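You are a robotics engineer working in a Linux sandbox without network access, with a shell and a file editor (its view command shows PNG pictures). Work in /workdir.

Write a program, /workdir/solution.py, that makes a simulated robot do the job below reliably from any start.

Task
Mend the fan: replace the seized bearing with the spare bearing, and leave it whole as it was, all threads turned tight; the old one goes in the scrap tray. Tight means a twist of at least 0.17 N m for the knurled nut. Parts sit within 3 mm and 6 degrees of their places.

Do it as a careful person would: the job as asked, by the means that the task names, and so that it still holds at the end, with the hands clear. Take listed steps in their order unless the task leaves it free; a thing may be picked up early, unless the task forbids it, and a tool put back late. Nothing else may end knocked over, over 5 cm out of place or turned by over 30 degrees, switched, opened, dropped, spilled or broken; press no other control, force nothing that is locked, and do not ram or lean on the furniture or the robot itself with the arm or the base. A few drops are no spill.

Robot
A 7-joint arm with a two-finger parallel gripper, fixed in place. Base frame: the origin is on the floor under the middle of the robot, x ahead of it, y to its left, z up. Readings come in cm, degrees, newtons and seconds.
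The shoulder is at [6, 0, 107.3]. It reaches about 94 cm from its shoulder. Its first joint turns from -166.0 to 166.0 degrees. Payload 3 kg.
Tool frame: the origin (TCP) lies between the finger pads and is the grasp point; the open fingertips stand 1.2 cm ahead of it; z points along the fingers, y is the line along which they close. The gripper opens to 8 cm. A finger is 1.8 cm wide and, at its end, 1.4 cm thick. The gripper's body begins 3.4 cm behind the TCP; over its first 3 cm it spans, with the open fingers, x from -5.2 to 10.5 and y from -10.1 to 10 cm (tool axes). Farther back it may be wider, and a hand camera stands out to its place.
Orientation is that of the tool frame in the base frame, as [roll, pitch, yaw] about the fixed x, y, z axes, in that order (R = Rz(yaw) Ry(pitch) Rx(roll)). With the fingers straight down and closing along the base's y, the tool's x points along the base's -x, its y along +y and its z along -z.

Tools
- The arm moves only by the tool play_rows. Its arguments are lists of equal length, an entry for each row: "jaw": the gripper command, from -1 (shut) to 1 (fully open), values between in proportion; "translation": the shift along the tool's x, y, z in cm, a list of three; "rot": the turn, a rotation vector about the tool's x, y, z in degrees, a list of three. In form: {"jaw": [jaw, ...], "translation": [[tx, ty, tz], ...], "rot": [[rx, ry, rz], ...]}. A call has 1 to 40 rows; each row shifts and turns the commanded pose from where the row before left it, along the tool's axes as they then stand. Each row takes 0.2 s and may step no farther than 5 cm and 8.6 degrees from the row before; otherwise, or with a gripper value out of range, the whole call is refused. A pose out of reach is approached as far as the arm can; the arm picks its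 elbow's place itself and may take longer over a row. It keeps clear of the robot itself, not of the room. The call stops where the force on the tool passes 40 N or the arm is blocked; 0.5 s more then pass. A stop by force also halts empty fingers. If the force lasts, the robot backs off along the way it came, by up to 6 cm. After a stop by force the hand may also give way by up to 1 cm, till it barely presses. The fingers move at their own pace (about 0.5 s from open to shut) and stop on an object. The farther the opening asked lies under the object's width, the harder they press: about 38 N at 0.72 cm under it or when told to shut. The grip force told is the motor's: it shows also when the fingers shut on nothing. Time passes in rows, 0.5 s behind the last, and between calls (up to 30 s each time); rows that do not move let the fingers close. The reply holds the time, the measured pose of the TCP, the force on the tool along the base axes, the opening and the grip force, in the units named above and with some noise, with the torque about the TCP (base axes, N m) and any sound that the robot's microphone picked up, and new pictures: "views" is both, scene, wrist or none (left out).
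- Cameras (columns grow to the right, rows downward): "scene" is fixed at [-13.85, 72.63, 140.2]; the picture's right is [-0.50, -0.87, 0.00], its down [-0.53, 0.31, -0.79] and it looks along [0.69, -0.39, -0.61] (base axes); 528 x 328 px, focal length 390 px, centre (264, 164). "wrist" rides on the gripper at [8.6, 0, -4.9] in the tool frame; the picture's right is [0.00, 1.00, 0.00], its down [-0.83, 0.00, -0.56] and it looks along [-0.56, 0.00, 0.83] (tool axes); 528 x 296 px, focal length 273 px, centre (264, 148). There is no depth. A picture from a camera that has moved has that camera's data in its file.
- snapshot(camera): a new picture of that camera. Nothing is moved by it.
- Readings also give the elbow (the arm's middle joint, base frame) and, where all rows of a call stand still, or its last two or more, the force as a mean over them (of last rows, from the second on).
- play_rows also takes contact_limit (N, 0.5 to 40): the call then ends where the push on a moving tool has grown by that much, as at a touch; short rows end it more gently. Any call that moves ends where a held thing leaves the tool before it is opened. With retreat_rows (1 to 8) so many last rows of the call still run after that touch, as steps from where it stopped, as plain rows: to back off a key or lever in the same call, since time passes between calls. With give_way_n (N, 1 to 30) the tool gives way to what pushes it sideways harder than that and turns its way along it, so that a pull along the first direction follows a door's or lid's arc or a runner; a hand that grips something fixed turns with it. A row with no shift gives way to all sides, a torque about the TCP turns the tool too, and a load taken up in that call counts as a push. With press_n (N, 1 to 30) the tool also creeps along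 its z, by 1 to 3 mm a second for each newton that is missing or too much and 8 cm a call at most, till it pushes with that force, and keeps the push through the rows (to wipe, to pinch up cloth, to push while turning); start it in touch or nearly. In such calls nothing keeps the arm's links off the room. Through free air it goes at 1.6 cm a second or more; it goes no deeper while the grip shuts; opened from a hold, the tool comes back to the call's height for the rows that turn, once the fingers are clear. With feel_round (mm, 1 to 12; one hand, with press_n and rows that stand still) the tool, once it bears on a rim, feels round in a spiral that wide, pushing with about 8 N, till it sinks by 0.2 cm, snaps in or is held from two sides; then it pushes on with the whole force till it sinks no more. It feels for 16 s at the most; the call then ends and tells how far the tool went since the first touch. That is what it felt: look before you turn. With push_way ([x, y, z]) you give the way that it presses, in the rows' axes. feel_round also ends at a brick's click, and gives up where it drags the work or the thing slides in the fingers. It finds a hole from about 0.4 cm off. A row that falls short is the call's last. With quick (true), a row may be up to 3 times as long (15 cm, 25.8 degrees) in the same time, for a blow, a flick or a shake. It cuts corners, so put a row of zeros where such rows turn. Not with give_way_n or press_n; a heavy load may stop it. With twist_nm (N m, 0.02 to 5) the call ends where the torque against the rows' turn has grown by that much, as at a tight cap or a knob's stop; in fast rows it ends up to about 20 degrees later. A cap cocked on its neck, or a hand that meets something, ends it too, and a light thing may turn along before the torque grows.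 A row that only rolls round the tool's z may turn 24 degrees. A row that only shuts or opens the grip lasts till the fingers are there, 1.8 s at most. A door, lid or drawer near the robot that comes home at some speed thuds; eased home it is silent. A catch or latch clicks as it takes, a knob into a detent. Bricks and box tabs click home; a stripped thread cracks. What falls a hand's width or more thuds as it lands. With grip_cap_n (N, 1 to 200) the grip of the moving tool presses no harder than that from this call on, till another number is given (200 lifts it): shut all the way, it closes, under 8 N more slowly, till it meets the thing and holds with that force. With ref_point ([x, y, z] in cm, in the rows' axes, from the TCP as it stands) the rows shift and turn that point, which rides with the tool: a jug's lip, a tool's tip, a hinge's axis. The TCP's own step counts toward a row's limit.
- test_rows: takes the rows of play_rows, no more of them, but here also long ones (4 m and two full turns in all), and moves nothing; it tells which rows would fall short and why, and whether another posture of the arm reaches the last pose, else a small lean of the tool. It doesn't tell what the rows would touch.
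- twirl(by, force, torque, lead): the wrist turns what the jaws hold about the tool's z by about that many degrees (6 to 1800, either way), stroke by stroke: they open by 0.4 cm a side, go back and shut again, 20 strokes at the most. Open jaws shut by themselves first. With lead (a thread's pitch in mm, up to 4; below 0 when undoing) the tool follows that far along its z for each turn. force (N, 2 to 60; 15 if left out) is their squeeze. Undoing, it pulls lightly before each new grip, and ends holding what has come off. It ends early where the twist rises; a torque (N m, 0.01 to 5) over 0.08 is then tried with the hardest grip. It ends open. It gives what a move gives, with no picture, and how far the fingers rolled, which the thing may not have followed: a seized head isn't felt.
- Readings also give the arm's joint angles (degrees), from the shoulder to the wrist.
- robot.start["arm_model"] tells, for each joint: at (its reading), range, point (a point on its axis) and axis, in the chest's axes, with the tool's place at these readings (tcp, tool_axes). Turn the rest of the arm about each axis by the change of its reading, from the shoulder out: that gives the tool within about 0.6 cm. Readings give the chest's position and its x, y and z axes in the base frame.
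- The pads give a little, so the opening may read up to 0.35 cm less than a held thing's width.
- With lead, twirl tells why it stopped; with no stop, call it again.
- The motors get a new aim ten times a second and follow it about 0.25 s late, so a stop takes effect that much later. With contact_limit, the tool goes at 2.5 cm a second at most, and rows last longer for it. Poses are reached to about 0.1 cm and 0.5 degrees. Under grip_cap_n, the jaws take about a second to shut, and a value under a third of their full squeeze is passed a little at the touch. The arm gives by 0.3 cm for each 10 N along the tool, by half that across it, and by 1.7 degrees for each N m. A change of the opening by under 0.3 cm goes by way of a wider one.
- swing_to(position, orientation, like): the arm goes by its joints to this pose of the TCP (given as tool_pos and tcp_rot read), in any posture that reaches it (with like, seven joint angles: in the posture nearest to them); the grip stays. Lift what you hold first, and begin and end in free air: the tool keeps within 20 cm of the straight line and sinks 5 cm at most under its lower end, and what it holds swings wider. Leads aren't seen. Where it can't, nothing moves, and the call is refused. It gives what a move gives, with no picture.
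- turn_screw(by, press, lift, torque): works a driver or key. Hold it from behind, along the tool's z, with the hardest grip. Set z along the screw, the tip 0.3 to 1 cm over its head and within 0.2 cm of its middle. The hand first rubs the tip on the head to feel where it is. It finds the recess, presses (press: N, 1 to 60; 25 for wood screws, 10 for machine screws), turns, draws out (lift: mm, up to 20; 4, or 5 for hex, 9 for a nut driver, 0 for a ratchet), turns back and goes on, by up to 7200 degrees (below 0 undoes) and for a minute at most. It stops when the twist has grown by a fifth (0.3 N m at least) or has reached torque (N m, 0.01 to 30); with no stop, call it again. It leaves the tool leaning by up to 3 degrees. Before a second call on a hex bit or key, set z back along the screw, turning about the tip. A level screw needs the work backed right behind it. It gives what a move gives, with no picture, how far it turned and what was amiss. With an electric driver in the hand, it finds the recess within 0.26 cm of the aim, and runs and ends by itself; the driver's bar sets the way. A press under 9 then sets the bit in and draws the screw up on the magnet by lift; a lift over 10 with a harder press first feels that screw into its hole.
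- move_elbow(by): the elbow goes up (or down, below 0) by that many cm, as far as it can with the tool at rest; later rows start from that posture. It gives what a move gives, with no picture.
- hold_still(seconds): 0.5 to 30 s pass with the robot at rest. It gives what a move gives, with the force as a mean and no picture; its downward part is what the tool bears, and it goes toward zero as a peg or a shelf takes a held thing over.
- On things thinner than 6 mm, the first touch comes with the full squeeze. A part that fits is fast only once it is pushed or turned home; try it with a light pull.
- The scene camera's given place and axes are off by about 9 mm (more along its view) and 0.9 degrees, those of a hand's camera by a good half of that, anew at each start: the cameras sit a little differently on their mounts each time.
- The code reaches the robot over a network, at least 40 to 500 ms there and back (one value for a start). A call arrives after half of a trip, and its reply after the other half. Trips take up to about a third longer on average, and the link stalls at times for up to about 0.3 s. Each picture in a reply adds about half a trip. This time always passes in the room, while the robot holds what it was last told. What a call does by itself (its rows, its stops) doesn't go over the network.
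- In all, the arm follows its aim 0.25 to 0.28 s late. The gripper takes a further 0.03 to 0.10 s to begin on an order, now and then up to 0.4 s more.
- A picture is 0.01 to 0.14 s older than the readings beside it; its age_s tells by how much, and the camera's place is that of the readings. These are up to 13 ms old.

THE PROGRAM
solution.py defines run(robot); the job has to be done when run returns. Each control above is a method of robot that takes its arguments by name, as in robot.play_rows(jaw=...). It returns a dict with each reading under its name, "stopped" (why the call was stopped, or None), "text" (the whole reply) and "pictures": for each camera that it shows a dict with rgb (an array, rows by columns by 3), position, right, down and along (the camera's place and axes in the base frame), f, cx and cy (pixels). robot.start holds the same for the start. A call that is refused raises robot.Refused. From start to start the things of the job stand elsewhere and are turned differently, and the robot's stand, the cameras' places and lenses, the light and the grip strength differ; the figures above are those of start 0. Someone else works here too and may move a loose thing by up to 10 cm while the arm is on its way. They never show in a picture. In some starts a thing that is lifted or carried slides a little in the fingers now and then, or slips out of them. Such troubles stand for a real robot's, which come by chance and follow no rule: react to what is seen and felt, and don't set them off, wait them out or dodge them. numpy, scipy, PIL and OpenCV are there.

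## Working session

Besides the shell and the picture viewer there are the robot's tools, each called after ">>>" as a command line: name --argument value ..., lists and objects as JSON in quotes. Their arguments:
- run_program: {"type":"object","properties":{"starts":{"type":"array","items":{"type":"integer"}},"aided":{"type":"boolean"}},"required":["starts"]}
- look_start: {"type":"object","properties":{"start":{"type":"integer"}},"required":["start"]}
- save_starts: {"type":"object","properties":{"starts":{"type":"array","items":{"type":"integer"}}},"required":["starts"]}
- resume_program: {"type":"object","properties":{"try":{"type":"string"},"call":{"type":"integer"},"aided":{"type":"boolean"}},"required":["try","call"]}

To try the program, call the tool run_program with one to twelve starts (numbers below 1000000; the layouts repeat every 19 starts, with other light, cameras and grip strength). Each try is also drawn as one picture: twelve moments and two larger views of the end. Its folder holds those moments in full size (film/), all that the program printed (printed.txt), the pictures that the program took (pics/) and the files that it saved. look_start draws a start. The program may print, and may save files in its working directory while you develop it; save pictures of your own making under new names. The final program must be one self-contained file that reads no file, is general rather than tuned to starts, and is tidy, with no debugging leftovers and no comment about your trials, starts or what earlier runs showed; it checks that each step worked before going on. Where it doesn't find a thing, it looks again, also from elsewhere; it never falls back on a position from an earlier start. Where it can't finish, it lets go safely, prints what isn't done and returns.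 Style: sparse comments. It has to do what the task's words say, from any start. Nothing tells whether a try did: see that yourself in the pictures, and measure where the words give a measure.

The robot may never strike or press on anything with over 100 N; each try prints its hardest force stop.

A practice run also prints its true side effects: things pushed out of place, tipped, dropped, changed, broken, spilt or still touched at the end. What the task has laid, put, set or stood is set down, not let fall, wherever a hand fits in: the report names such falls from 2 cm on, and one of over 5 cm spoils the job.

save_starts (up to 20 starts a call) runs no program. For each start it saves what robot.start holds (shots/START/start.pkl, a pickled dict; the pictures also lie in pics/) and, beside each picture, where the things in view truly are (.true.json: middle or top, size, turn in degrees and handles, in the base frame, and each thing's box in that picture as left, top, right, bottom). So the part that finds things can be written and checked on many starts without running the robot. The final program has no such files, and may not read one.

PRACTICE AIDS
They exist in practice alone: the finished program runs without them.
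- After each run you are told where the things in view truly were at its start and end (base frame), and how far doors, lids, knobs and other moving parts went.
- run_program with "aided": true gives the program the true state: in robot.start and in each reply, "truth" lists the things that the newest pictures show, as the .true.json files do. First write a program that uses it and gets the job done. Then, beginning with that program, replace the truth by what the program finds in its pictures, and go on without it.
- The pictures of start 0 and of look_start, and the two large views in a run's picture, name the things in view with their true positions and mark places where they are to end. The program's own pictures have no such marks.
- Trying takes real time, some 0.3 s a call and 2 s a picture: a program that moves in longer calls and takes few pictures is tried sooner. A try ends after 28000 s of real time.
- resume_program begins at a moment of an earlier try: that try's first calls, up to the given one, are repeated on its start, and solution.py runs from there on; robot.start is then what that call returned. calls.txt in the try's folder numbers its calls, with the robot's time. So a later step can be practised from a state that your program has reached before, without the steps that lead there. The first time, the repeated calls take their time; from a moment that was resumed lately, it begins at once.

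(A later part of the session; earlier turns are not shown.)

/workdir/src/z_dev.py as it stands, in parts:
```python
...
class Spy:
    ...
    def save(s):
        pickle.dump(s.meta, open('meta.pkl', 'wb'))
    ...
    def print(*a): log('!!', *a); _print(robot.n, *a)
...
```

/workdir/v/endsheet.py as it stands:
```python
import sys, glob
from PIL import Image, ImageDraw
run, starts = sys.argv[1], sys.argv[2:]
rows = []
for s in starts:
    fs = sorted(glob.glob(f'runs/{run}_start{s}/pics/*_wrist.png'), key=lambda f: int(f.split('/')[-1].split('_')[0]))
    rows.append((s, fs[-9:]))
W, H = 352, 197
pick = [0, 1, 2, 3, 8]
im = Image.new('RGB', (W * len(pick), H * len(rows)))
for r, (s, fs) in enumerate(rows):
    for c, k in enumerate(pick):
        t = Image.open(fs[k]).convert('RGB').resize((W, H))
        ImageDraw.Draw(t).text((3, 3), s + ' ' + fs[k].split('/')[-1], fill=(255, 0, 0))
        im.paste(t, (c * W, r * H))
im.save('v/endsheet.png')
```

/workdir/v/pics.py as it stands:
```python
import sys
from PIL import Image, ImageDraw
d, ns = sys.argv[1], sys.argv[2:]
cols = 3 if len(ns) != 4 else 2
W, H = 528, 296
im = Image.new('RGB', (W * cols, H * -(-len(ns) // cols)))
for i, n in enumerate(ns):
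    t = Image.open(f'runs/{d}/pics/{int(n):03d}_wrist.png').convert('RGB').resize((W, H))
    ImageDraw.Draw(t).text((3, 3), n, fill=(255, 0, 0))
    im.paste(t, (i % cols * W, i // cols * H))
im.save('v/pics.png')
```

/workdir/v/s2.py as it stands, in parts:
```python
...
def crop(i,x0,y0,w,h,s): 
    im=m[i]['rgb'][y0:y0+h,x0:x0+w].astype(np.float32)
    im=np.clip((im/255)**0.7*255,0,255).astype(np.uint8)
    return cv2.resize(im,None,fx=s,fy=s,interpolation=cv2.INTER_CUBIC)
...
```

View /workdir/v/pics.png

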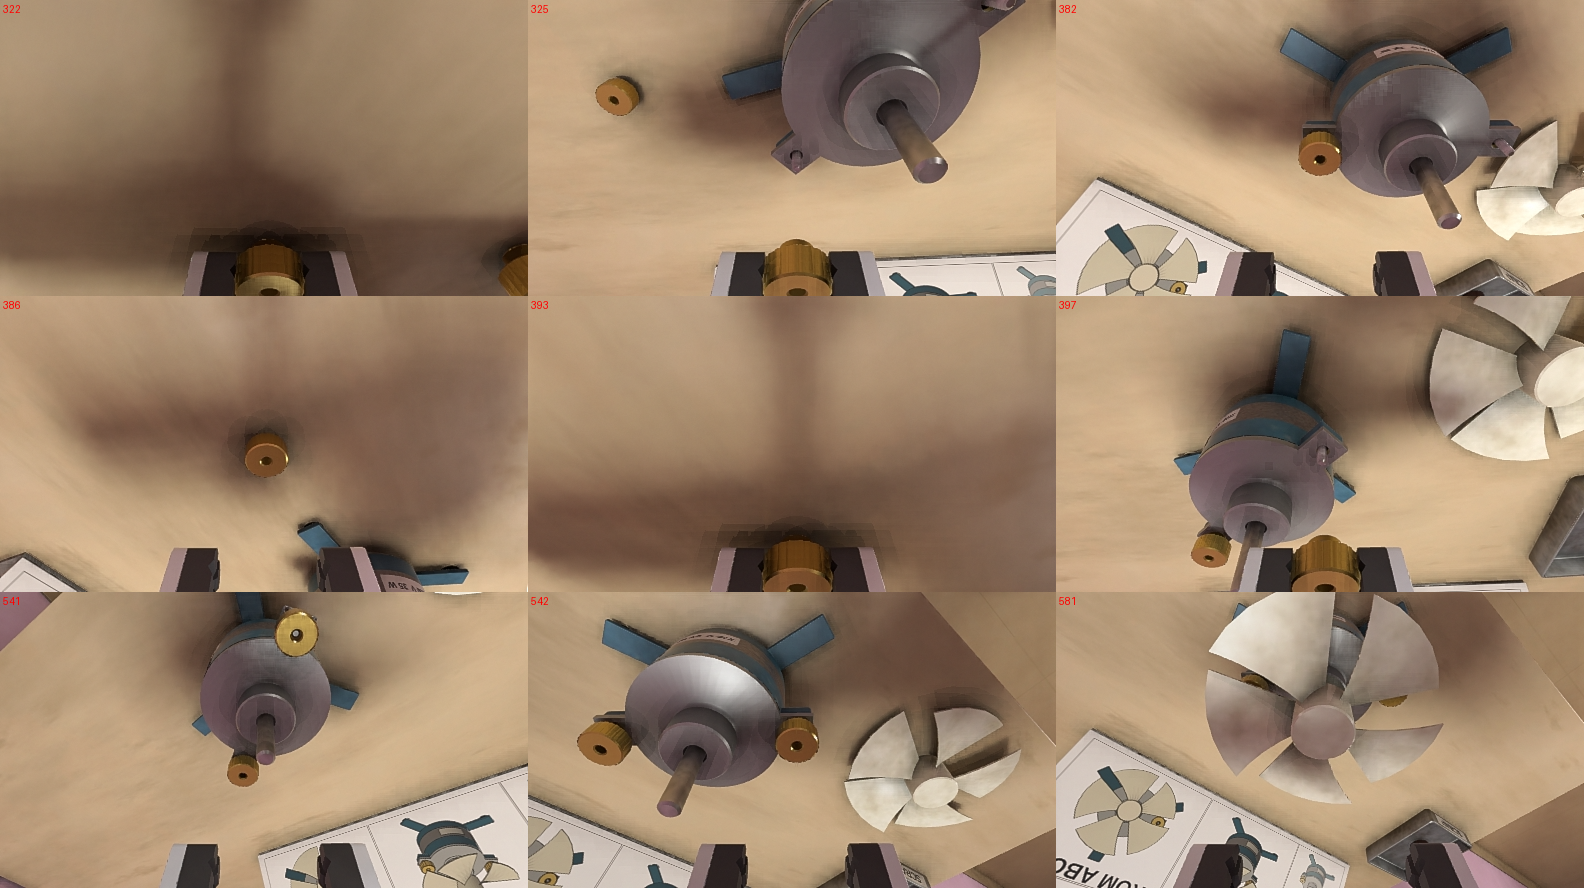

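>>> run_program --starts '[194,195,196,197,198,199,200,201,202,203,204,205]'

```text
start 194: the program ran to its end; ended at 1197 s after 402 calls; force stops 0; side effects: none; picture: runs/045_start194/film.png
truly, at the start (base frame, cm): exhaust fan motor middle [30.5, 57.2, 80.3], turned 22.0 degrees; end shield middle [31.2, 55.5, 81.5], turned 22.0 degrees; spare bearing middle [43.4, 34.5, 74.4], turned 2.0 degrees; knurled nut middle [26.2, 53.5, 81.4], turned 22.0 degrees; fan impeller middle [31.2, 55.5, 86.2], turned 22.0 degrees; tray top [10.0, 56.0, 74.4], turned 0.0 degrees
truly, at the end (base frame, cm): exhaust fan motor middle [30.4, 57.3, 80.3], turned 22.0 degrees; end shield middle [31.0, 55.5, 81.5], turned 21.0 degrees; knurled nut middle [26.1, 53.6, 81.4], turned 169.0 degrees; knurled nut middle [36.0, 57.5, 81.4], turned -95.0 degrees; fan impeller middle [31.1, 55.6, 86.2], turned 22.0 degrees; seized bearing middle [9.2, 55.9, 74.8], turned -45.0 degrees; tray top [10.0, 56.0, 74.4], turned 0.0 degrees; fan leaflet middle [41.1, 78.8, 87.3], turned 0.0 degrees; scrap tray middle [10.0, 56.0, 75.2], turned 0.0 degrees
The fan is mended and the seized bearing lies in the scrap tray.

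start 195: the program ran to its end; ended at 1069 s after 421 calls; force stops 0; side effects: none; picture: runs/045_start195/film.png
truly, at the start (base frame, cm): exhaust fan motor middle [30.2, 38.7, 80.3], turned 19.0 degrees; end shield middle [30.8, 37.0, 81.5], turned 19.0 degrees; spare bearing middle [16.8, 52.1, 74.4], turned 19.0 degrees; knurled nut middle [25.8, 35.3, 81.4], turned 19.0 degrees; fan impeller middle [30.8, 36.9, 86.2], turned 19.0 degrees; tray top [0.0, 51.0, 74.4], turned 0.0 degrees
truly, at the end (base frame, cm): exhaust fan motor middle [30.1, 38.6, 80.3], turned 17.0 degrees; end shield middle [30.6, 36.8, 81.5], turned 17.0 degrees; knurled nut middle [25.6, 35.3, 81.4], turned 3.0 degrees; knurled nut middle [35.7, 38.5, 81.4], turned -64.0 degrees; fan impeller middle [30.7, 36.9, 86.2], turned 17.0 degrees; seized bearing middle [-0.9, 50.9, 74.8], turned 89.0 degrees; tray top [0.0, 51.0, 74.4], turned 0.0 degrees; fan leaflet middle [42.2, 69.8, 87.3], turned 7.0 degrees; scrap tray middle [0.0, 51.0, 75.2], turned 0.0 degrees
The fan is mended and the seized bearing lies in the scrap tray.

start 196: the program ran to its end; ended at 1108 s after 429 calls; force stops 0; side effects: none; picture: runs/045_start196/film.png
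truly, at the start (base frame, cm): exhaust fan motor middle [28.7, 52.2, 80.3], turned 18.0 degrees; end shield middle [29.3, 50.5, 81.5], turned 18.0 degrees; spare bearing middle [45.6, 60.1, 74.4], turned 102.0 degrees; knurled nut middle [24.2, 48.9, 81.4], turned 18.0 degrees; fan impeller middle [29.3, 50.5, 86.2], turned 18.0 degrees; tray top [5.0, 61.0, 74.4], turned 0.0 degrees; scrap tray middle [5.0, 61.0, 75.2], turned 0.0 degrees
truly, at the end (base frame, cm): exhaust fan motor middle [28.7, 52.1, 80.3], turned 17.0 degrees; end shield middle [29.2, 50.5, 81.5], turned 17.0 degrees; knurled nut middle [24.2, 48.8, 81.4], turned 36.0 degrees; knurled nut middle [34.3, 52.0, 81.4], turned -19.0 degrees; fan impeller middle [29.3, 50.4, 86.2], turned 17.0 degrees; seized bearing middle [4.0, 61.1, 74.8], turned 62.0 degrees; tray top [5.0, 61.0, 74.4], turned 0.0 degrees; fan leaflet middle [41.2, 77.0, 87.3], turned 2.0 degrees; scrap tray middle [5.0, 61.0, 75.2], turned 0.0 degrees
The fan is mended and the seized bearing lies in the scrap tray.

start 197: the program ran to its end; ended at 1172 s after 437 calls; force stops 0; side effects: none; picture: runs/045_start197/film.png
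truly, at the start (base frame, cm): exhaust fan motor middle [23.2, 52.0, 80.3], turned -58.0 degrees; end shield middle [21.6, 51.1, 81.5], turned -58.0 degrees; spare bearing middle [44.2, 52.6, 74.4], turned -169.0 degrees; knurled nut middle [18.8, 55.6, 81.4], turned -58.0 degrees; knurled nut middle [24.4, 46.6, 81.4], turned -58.0 degrees; fan impeller middle [21.6, 51.1, 86.2], turned -58.0 degrees; tray top [0.0, 61.0, 74.4], turned 0.0 degrees; scrap tray middle [0.0, 61.0, 75.2], turned 0.0 degrees
truly, at the end (base frame, cm): exhaust fan motor middle [23.1, 52.1, 80.3], turned -58.0 degrees; end shield middle [21.6, 51.1, 81.5], turned -58.0 degrees; knurled nut middle [18.8, 55.6, 81.4], turned -23.0 degrees; knurled nut middle [24.4, 46.6, 81.4], turned -74.0 degrees; fan impeller middle [21.6, 51.1, 86.2], turned -58.0 degrees; seized bearing middle [-0.8, 60.8, 74.8], turned -90.0 degrees; tray top [0.0, 61.0, 74.4], turned 0.0 degrees; fan leaflet middle [27.8, 81.7, 87.3], turned -2.0 degrees; scrap tray middle [0.0, 61.0, 75.2], turned 0.0 degrees
The fan is mended and the seized bearing lies in the scrap tray.

start 198: the program ran to its end; ended at 1171 s after 507 calls; force stops 0; side effects: none; picture: runs/045_start198/film.png
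truly, at the start (base frame, cm): exhaust fan motor middle [25.9, 48.9, 80.3], turned -9.0 degrees; end shield middle [25.6, 47.1, 81.5], turned -9.0 degrees; spare bearing middle [29.3, 61.0, 74.4], turned -13.0 degrees; knurled nut middle [20.4, 47.9, 81.4], turned -9.0 degrees; knurled nut middle [30.9, 46.3, 81.4], turned -9.0 degrees; fan impeller middle [25.6, 47.1, 86.2], turned -9.0 degrees; tray top [5.0, 56.0, 74.4], turned 0.0 degrees; scrap tray middle [5.0, 56.0, 75.2], turned 0.0 degrees
truly, at the end (base frame, cm): exhaust fan motor middle [25.8, 48.7, 80.3], turned -9.0 degrees; end shield middle [25.6, 46.9, 81.5], turned -9.0 degrees; knurled nut middle [20.3, 47.7, 81.4], turned 24.0 degrees; knurled nut middle [30.8, 46.1, 81.4], turned -42.0 degrees; fan impeller middle [25.5, 46.9, 86.2], turned -8.0 degrees; seized bearing middle [4.4, 55.9, 74.8], turned 89.0 degrees; tray top [5.0, 56.0, 74.4], turned 0.0 degrees; fan leaflet middle [35.9, 75.4, 87.3], turned 0.0 degrees; scrap tray middle [5.0, 56.0, 75.2], turned 0.0 degrees
The fan is mended and the seized bearing lies in the scrap tray.

start 199: the program ran to its end; ended at 1167 s after 480 calls; force stops 0; side effects: none; picture: runs/045_start199/film.png
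truly, at the start (base frame, cm): exhaust fan motor middle [40.6, 48.2, 80.3], turned -17.0 degrees; end shield middle [40.1, 46.5, 81.5], turned -17.0 degrees; spare bearing middle [54.1, 34.8, 74.4], turned -68.0 degrees; knurled nut middle [35.0, 48.0, 81.4], turned -17.0 degrees; knurled nut middle [45.2, 45.0, 81.4], turned -17.0 degrees; fan impeller middle [40.1, 46.5, 86.2], turned -17.0 degrees; fan leaflet middle [46.9, 71.9, 87.3], turned 6.0 degrees
truly, at the end (base frame, cm): exhaust fan motor middle [40.7, 48.0, 80.3], turned -17.0 degrees; end shield middle [40.2, 46.3, 81.5], turned -17.0 degrees; knurled nut middle [35.1, 47.8, 81.4], turned -48.0 degrees; knurled nut middle [45.2, 44.7, 81.4], turned -118.0 degrees; fan impeller middle [40.1, 46.2, 86.2], turned -17.0 degrees; seized bearing middle [4.2, 51.0, 74.8], turned -81.0 degrees; tray top [5.0, 51.0, 74.4], turned 0.0 degrees; fan leaflet middle [46.9, 71.9, 87.3], turned 6.0 degrees
Trying to put the seized bearing in the scrap tray: the seized bearing slipped out of the fingers.
Trying to screw on the first nut: the nut slipped out of the fingers.
The fan is mended and the seized bearing lies in the scrap tray.

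start 200: the program ran to its end; ended at 1365 s after 559 calls; force stops 0; side effects: none; picture: runs/045_start200/film.png
truly, at the start (base frame, cm): exhaust fan motor middle [30.7, 56.0, 80.3], turned -39.0 degrees; end shield middle [29.5, 54.6, 81.5], turned -39.0 degrees; spare bearing middle [61.2, 54.3, 74.4], turned 11.0 degrees; knurled nut middle [25.4, 57.9, 81.4], turned -39.0 degrees; fan impeller middle [29.5, 54.6, 86.2], turned -39.0 degrees; tray top [5.0, 61.0, 74.4], turned 0.0 degrees
truly, at the end (base frame, cm): exhaust fan motor middle [30.4, 55.7, 80.3], turned -39.0 degrees; end shield middle [29.2, 54.3, 81.5], turned -39.0 degrees; knurled nut middle [25.1, 57.7, 81.4], turned 75.0 degrees; knurled nut middle [33.3, 51.0, 81.4], turned -73.0 degrees; fan impeller middle [29.2, 54.3, 86.2], turned -39.0 degrees; seized bearing middle [4.2, 60.9, 74.8], turned -90.0 degrees; tray top [5.0, 61.0, 74.4], turned 0.0 degrees; fan leaflet middle [45.2, 81.9, 87.3], turned 5.0 degrees; scrap tray middle [5.0, 61.0, 75.2], turned 0.0 degrees
Trying to fit the end shield: the end shield slipped out of the fingers.
Trying to screw on the second nut: the nut slipped out of the fingers.
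The fan is mended and the seized bearing lies in the scrap tray.

start 201: the program ran to its end; ended at 1158 s after 425 calls; force stops 0; side effects: none; picture: runs/045_start201/film.png
truly, at the start (base frame, cm): exhaust fan motor middle [53.2, -31.4, 80.3], turned -94.0 degrees; end shield middle [51.4, -31.2, 81.5], turned -94.0 degrees; spare bearing middle [34.8, -27.2, 74.4], turned 13.0 degrees; knurled nut middle [51.8, -26.0, 81.4], turned -94.0 degrees; knurled nut middle [51.0, -36.5, 81.4], turned -94.0 degrees; fan impeller middle [51.4, -31.2, 86.2], turned -94.0 degrees; tray top [51.0, 5.0, 74.4], turned -90.0 degrees
truly, at the end (base frame, cm): exhaust fan motor middle [53.1, -31.3, 80.3], turned -95.0 degrees; end shield middle [51.3, -31.2, 81.5], turned -95.0 degrees; knurled nut middle [51.7, -25.9, 81.4], turned 158.0 degrees; knurled nut middle [50.8, -36.4, 81.4], turned -116.0 degrees; fan impeller middle [51.3, -31.1, 86.2], turned -94.0 degrees; seized bearing middle [51.0, 5.8, 74.8], turned -151.0 degrees; tray top [51.0, 5.0, 74.4], turned -90.0 degrees; fan leaflet middle [74.1, -30.4, 87.3], turned -90.0 degrees
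Trying to screw on the second nut: the fingers closed to 0.0 cm, not on the nut.
The fan is mended and the seized bearing lies in the scrap tray.

start 202: the program ran to its end; ended at 1217 s after 422 calls; force stops 0; side effects: none; picture: runs/045_start202/film.png
truly, at the start (base frame, cm): exhaust fan motor middle [27.9, 45.8, 80.3], turned 8.0 degrees; end shield middle [28.1, 44.0, 81.5], turned 8.0 degrees; spare bearing middle [41.1, 58.5, 74.4], turned 21.0 degrees; knurled nut middle [22.9, 43.3, 81.4], turned 8.0 degrees; knurled nut middle [33.4, 44.8, 81.4], turned 8.0 degrees; fan impeller middle [28.1, 44.0, 86.2], turned 8.0 degrees; tray top [0.0, 56.0, 74.4], turned 0.0 degrees; scrap tray middle [0.0, 56.0, 75.2], turned 0.0 degrees
truly, at the end (base frame, cm): exhaust fan motor middle [27.9, 45.8, 80.3], turned 8.0 degrees; end shield middle [28.2, 44.0, 81.5], turned 7.0 degrees; knurled nut middle [22.9, 43.3, 81.4], turned -118.0 degrees; knurled nut middle [33.4, 44.7, 81.4], turned -113.0 degrees; fan impeller middle [28.2, 44.0, 86.2], turned 7.0 degrees; seized bearing middle [-1.1, 55.9, 74.8], turned 90.0 degrees; tray top [0.0, 56.0, 74.4], turned 0.0 degrees; fan leaflet middle [31.4, 77.9, 87.3], turned 0.0 degrees; scrap tray middle [0.0, 56.0, 75.2], turned 0.0 degrees
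The fan is mended and the seized bearing lies in the scrap tray.

start 203: the program ran to its end; ended at 1262 s after 515 calls; force stops 0; side effects: none; picture: runs/045_start203/film.png
truly, at the start (base frame, cm): exhaust fan motor middle [51.8, 31.5, 80.3], turned -6.0 degrees; end shield middle [51.6, 29.7, 81.5], turned -6.0 degrees; spare bearing middle [70.3, 13.5, 74.4], turned 157.0 degrees; knurled nut middle [46.3, 30.2, 81.4], turned -6.0 degrees; knurled nut middle [56.9, 29.2, 81.4], turned -6.0 degrees; fan impeller middle [51.6, 29.7, 86.2], turned -6.0 degrees; tray top [39.6, 60.8, 74.4], turned -45.0 degrees; scrap tray middle [39.6, 60.8, 75.2], turned -45.0 degrees; fan leaflet middle [71.5, 56.8, 87.3], turned -48.0 degrees
truly, at the end (base frame, cm): exhaust fan motor middle [51.8, 31.4, 80.3], turned -6.0 degrees; end shield middle [51.5, 29.6, 81.5], turned -6.0 degrees; knurled nut middle [46.3, 30.1, 81.4], turned 27.0 degrees; fan impeller middle [51.6, 29.6, 86.2], turned -6.0 degrees; seized bearing middle [38.9, 61.6, 74.8], turned 31.0 degrees; tray top [39.6, 60.8, 74.4], turned -45.0 degrees; fan leaflet middle [71.5, 56.8, 87.3], turned -48.0 degrees; scrap tray middle [39.6, 60.8, 75.2], turned -45.0 degrees
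The fan is mended and the seized bearing lies in the scrap tray.

start 204: the program ran to its end; ended at 1246 s after 430 calls; force stops 0; side effects: none; picture: runs/045_start204/film.png
truly, at the start (base frame, cm): exhaust fan motor middle [38.7, 71.5, 80.3], turned -30.0 degrees; end shield middle [37.8, 69.9, 81.5], turned -30.0 degrees; spare bearing middle [60.2, 54.5, 74.4], turned -162.0 degrees; knurled nut middle [42.4, 67.3, 81.4], turned -30.0 degrees; fan impeller middle [37.8, 69.9, 86.2], turned -30.0 degrees; tray top [10.0, 76.0, 74.4], turned 0.0 degrees; scrap tray middle [10.0, 76.0, 75.2], turned 0.0 degrees
truly, at the end (base frame, cm): exhaust fan motor middle [38.5, 71.1, 80.3], turned -31.0 degrees; end shield middle [37.6, 69.6, 81.5], turned -32.0 degrees; knurled nut middle [33.0, 72.4, 81.4], turned 16.0 degrees; knurled nut middle [42.1, 66.8, 81.4], turned 23.0 degrees; fan impeller middle [37.5, 69.6, 86.2], turned -32.0 degrees; seized bearing middle [9.1, 75.8, 74.8], turned -90.0 degrees; tray top [10.0, 76.0, 74.4], turned 0.0 degrees; fan leaflet middle [51.9, 97.8, 87.3], turned -1.0 degrees; scrap tray middle [10.0, 76.0, 75.2], turned 0.0 degrees
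The fan is mended and the seized bearing lies in the scrap tray.

start 205: the program ran to its end; ended at 1187 s after 440 calls; force stops 0; side effects: none; picture: runs/045_start205/film.png
truly, at the start (base frame, cm): exhaust fan motor middle [38.1, 52.2, 80.3], turned 16.0 degrees; end shield middle [38.6, 50.4, 81.5], turned 16.0 degrees; spare bearing middle [21.9, 35.9, 74.4], turned 88.0 degrees; knurled nut middle [33.5, 49.0, 81.4], turned 16.0 degrees; fan impeller middle [38.6, 50.4, 86.2], turned 16.0 degrees; tray top [0.0, 51.0, 74.4], turned 0.0 degrees; fan leaflet middle [28.2, 73.3, 87.3], turned 1.0 degrees
truly, at the end (base frame, cm): exhaust fan motor middle [38.1, 52.0, 80.3], turned 17.0 degrees; end shield middle [38.7, 50.3, 81.5], turned 17.0 degrees; knurled nut middle [33.5, 48.8, 81.4], turned -44.0 degrees; knurled nut middle [43.7, 51.8, 81.4], turned 71.0 degrees; fan impeller middle [38.6, 50.3, 86.2], turned 17.0 degrees; seized bearing middle [-0.7, 50.9, 74.8], turned 45.0 degrees; tray top [0.0, 51.0, 74.4], turned 0.0 degrees; fan leaflet middle [28.2, 73.3, 87.3], turned 1.0 degrees
Trying to screw on the second nut: the nut slipped out of the fingers.
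The fan is mended and the seized bearing lies in the scrap tray.
```

```bash
cd /workdir && cat > v/sparesheet.py <<'EOF'
import glob, numpy as np
from PIL import Image, ImageDraw
runs = sorted(glob.glob('runs/044_start*') + glob.glob('runs/045_start*'))
W, H = 264, 190
im = Image.new('RGB', (W * 6, H * 4))
for i, r in enumerate(runs):
    fs = sorted(glob.glob(r + '/pics/*_wrist.png'), key=lambda f: int(f.split('/')[-1].split('_')[0]))
    pick = None
    for f in fs:
        a = np.asarray(Image.open(f).convert('RGB')).astype(float)[60:170, 215:315]
        blue = (a[..., 2] > 1.45 * a[..., 1]) & (a[..., 2] > 1.7 * a[..., 0]) & (a[..., 2] > 35)
        copper = (a[..., 0] > 1.8 * a[..., 1]) & (a[..., 0] > 25)
        if blue.sum() > 40 and copper.sum() > 100:
            pick = f
    if pick:
        t = Image.open(pick).convert('RGB').crop((132, 10, 396, 200))
        ImageDraw.Draw(t).text((3, 3), r[-3:] + ' ' + pick.split('/')[-1], fill=(255, 0, 0))
        im.paste(t, (i % 6 * W, i // 6 * H))
    else:
        print('none', r)
im.save('v/sparesheet.png')
EOF
python3 v/sparesheet.py; python3 v/endsheet.py 045 203 199 200 201 205; for s in 199 200 201 205; do echo == $s; ls runs/045_start$s/pics | grep png | sed 's/_wrist.png//; s/_scene.png/s/' | tr '\n' ' '; echo; done
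```

```text
== 199
000s 000 001 002 003 005 006 007 009 011 012 013 015 016 018 019 023 024 049 051 054 055 126 128 189 191 209 210 228 230 232 233 245 250 251 254 262 265 279 280 307 308 311 318 321 333 334 338 348 354 355 356 357 359 384 392 396 432 433 436 446 449 489 490 493 500 503 531 532 
== 200
000s 000 001 002 003 005 006 007 009 011 012 013 015 016 018 019 023 024 050 051 055 056 130 131 200 201 225 226 242 247 248 253 264 267 287 288 312 313 315 321 326 328 329 330 331 333 343 346 356 357 361 367 370 411 412 415 428 433 434 435 436 437 465 466 467 468 469 492 494 495 497 498 519 531 534 569 570 573 585 588 615 616 
== 201
000s 000 001 002 003 005 006 007 009 011 012 013 015 016 018 019 023 024 051 053 056 057 123 125 187 189 209 210 227 233 234 236 240 244 260 262 284 285 288 295 298 304 309 310 314 320 323 360 361 364 377 378 379 381 382 383 385 390 393 436 437 440 446 450 476 477 
== 205
000s 000 001 002 003 005 006 007 009 011 012 013 015 016 018 019 023 024 051 053 056 057 134 136 202 203 222 223 240 245 246 250 257 260 271 272 297 298 301 313 316 323 325 328 334 337 377 378 381 389 394 395 396 398 399 401 411 414 453 454 457 466 470 493 494 
```

View /workdir/v/sparesheet.png

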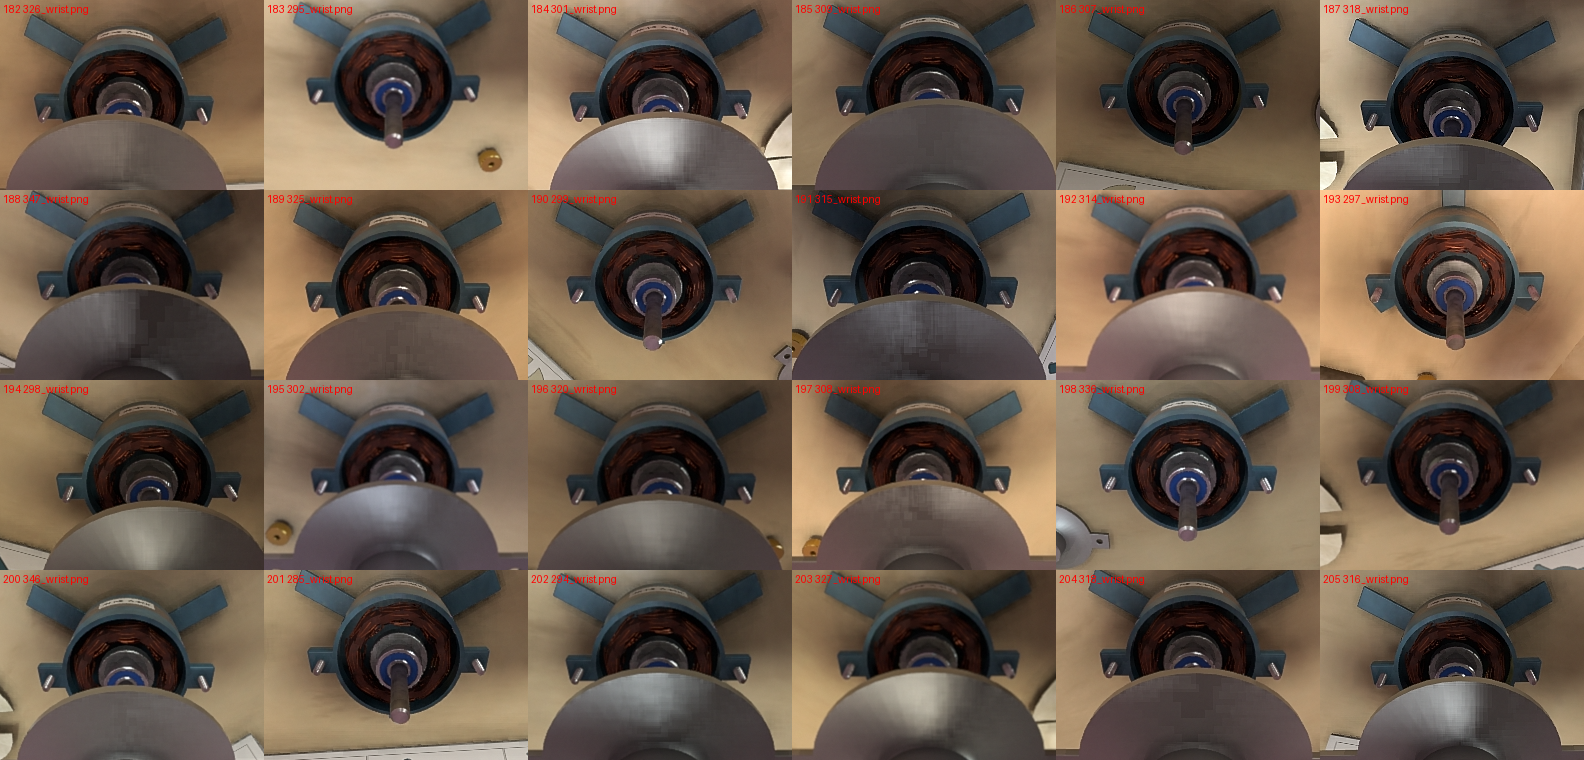

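View /workdir/v/endsheet.png

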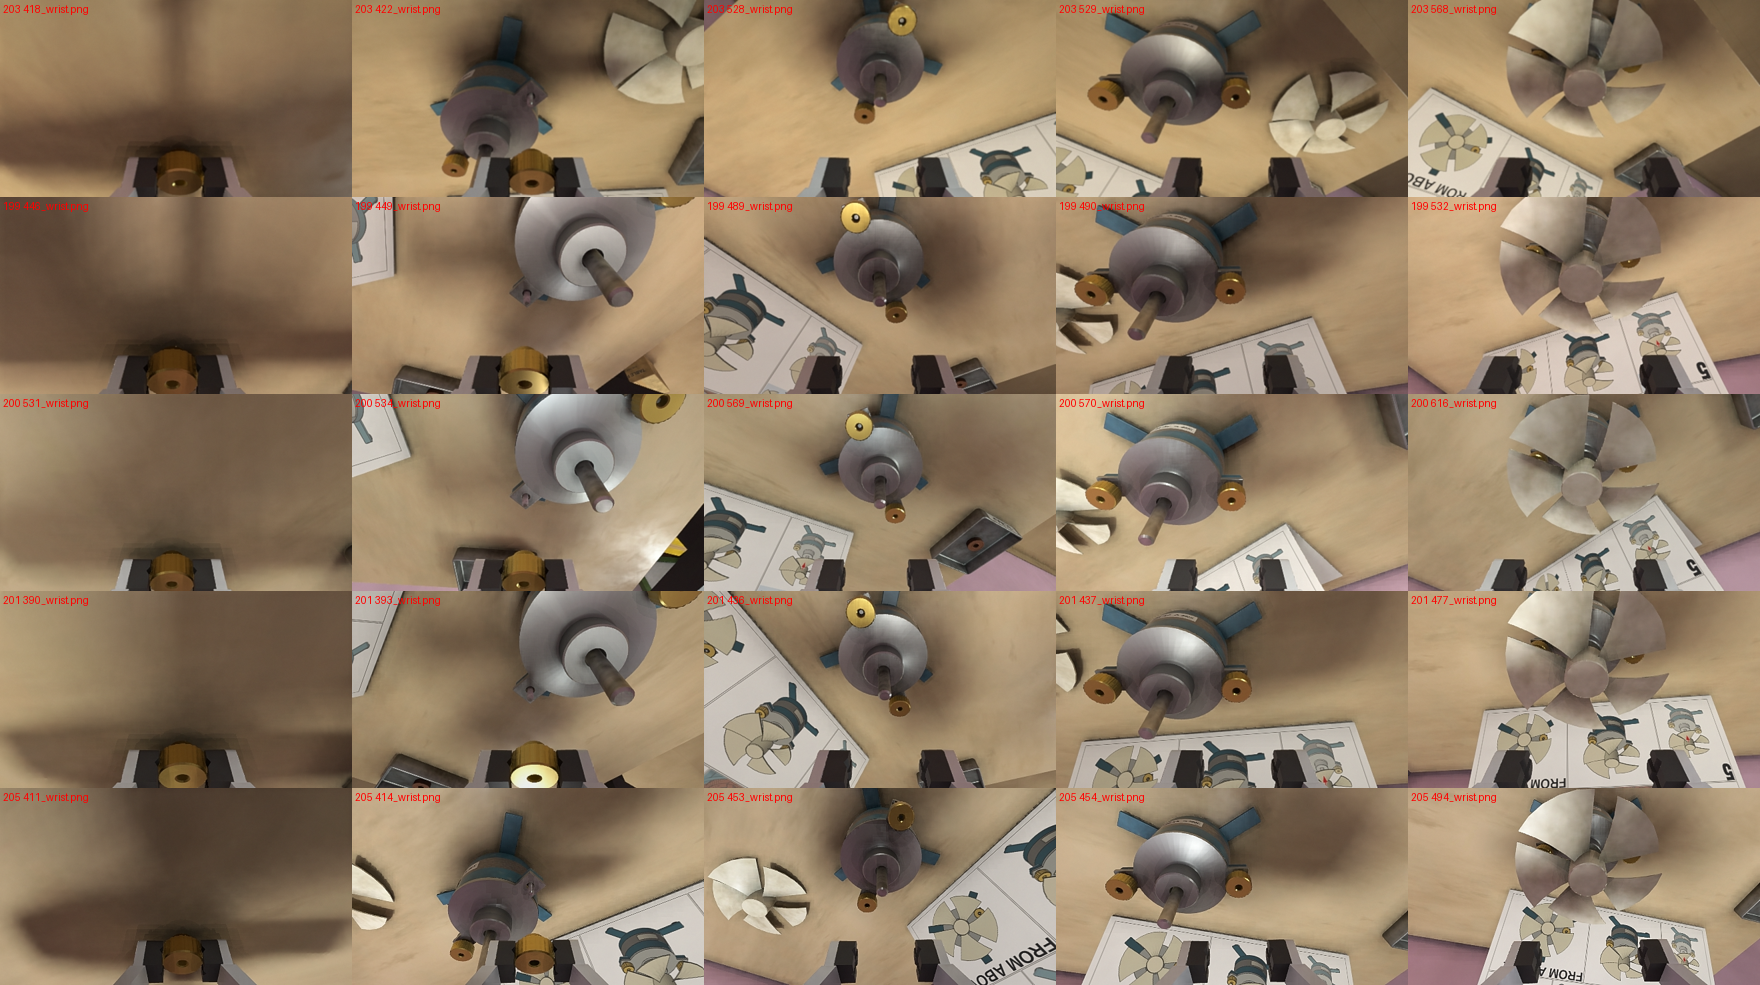

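```bash
cd /workdir && python3 v/pics.py 045_start199 228 230 232 233 245 250 348 354 359 && cp v/pics.png v/pics_a.png && python3 v/pics.py 045_start200 321 326 331 428 433 437 466 469 498 && cp v/pics.png v/pics_b.png && python3 v/pics.py 045_start201 364 377 385 && cp v/pics.png v/pics_c.png && python3 v/pics.py 045_start205 389 394 401 && python3 -c "
from PIL import Image
a,b=Image.open('v/pics_c.png'),Image.open('v/pics.png')
im=Image.new('RGB',(a.width,a.height*2));im.paste(a,(0,0));im.paste(b,(0,a.height));im.save('v/pics_c.png')"; cmp solution.py runs/045_start205/solution.py && echo same
```

```text
same
```

View /workdir/v/pics_a.png

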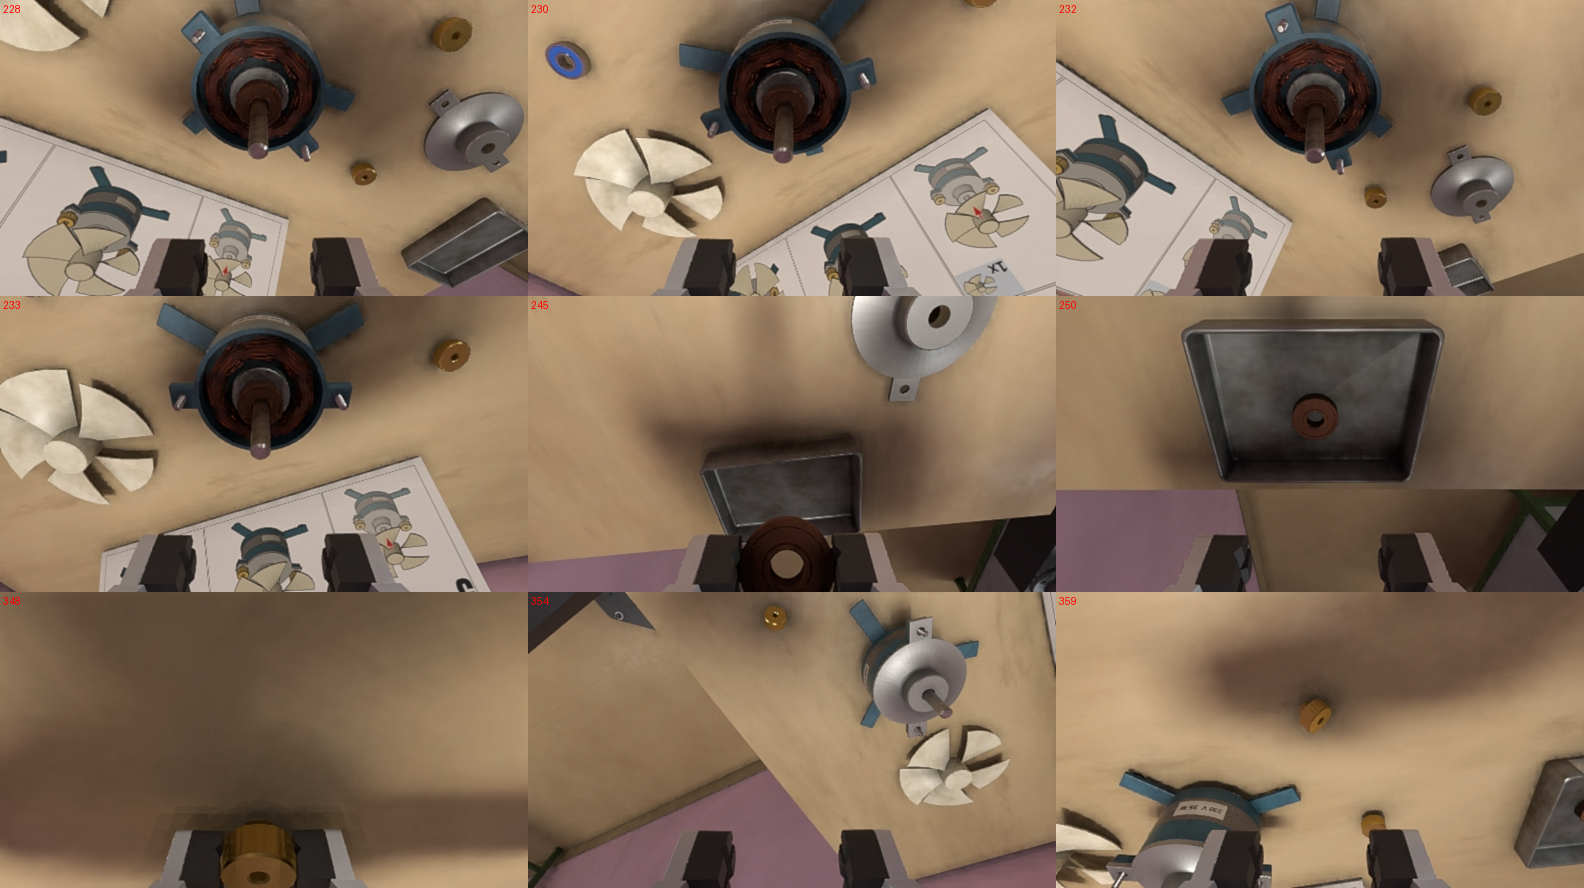

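View /workdir/v/pics_b.png

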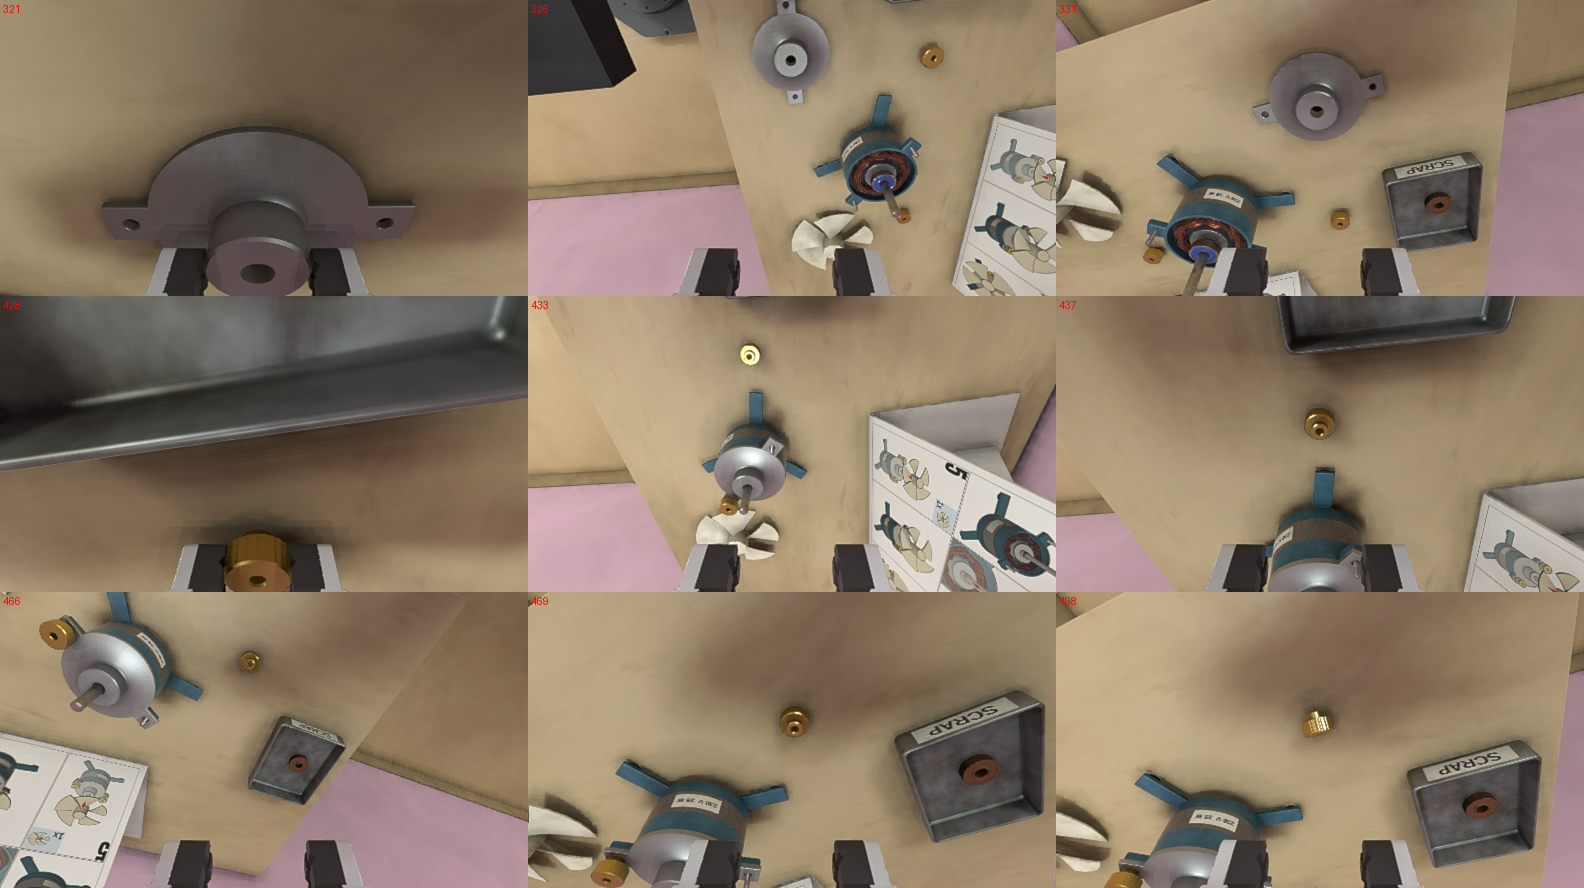

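View /workdir/v/pics_c.png

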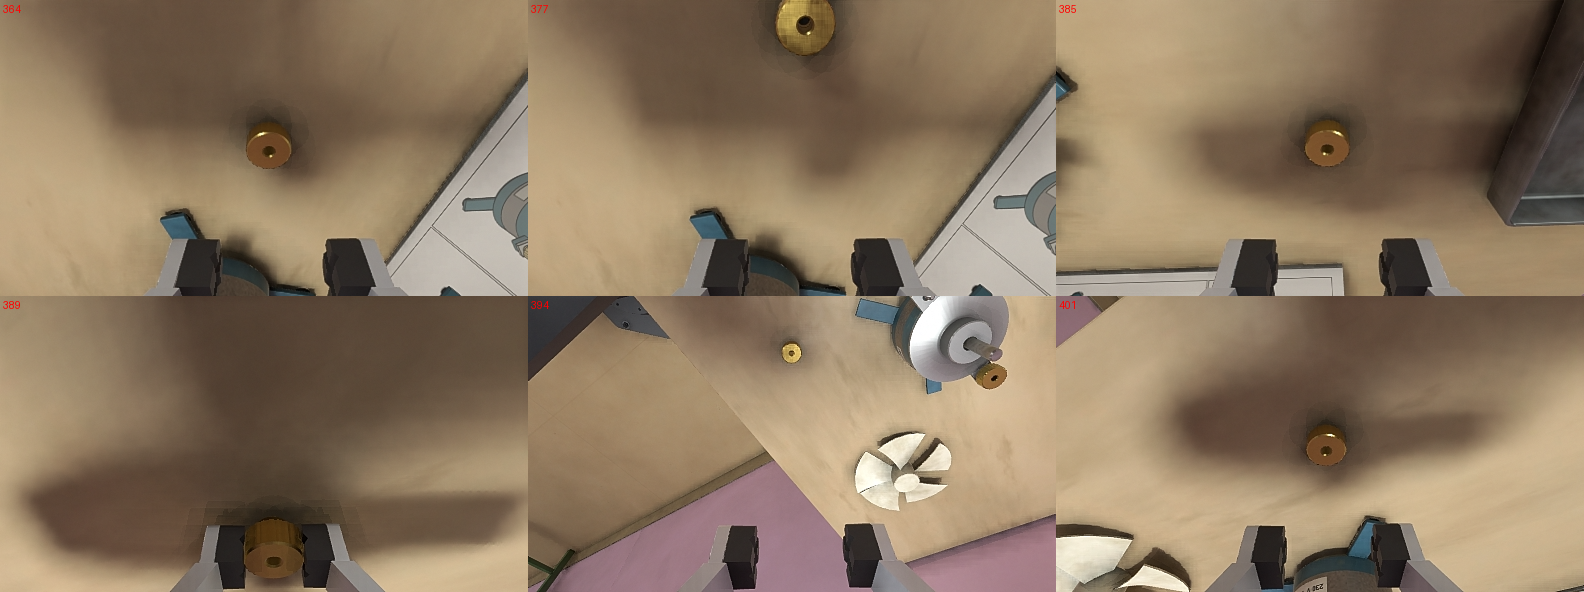

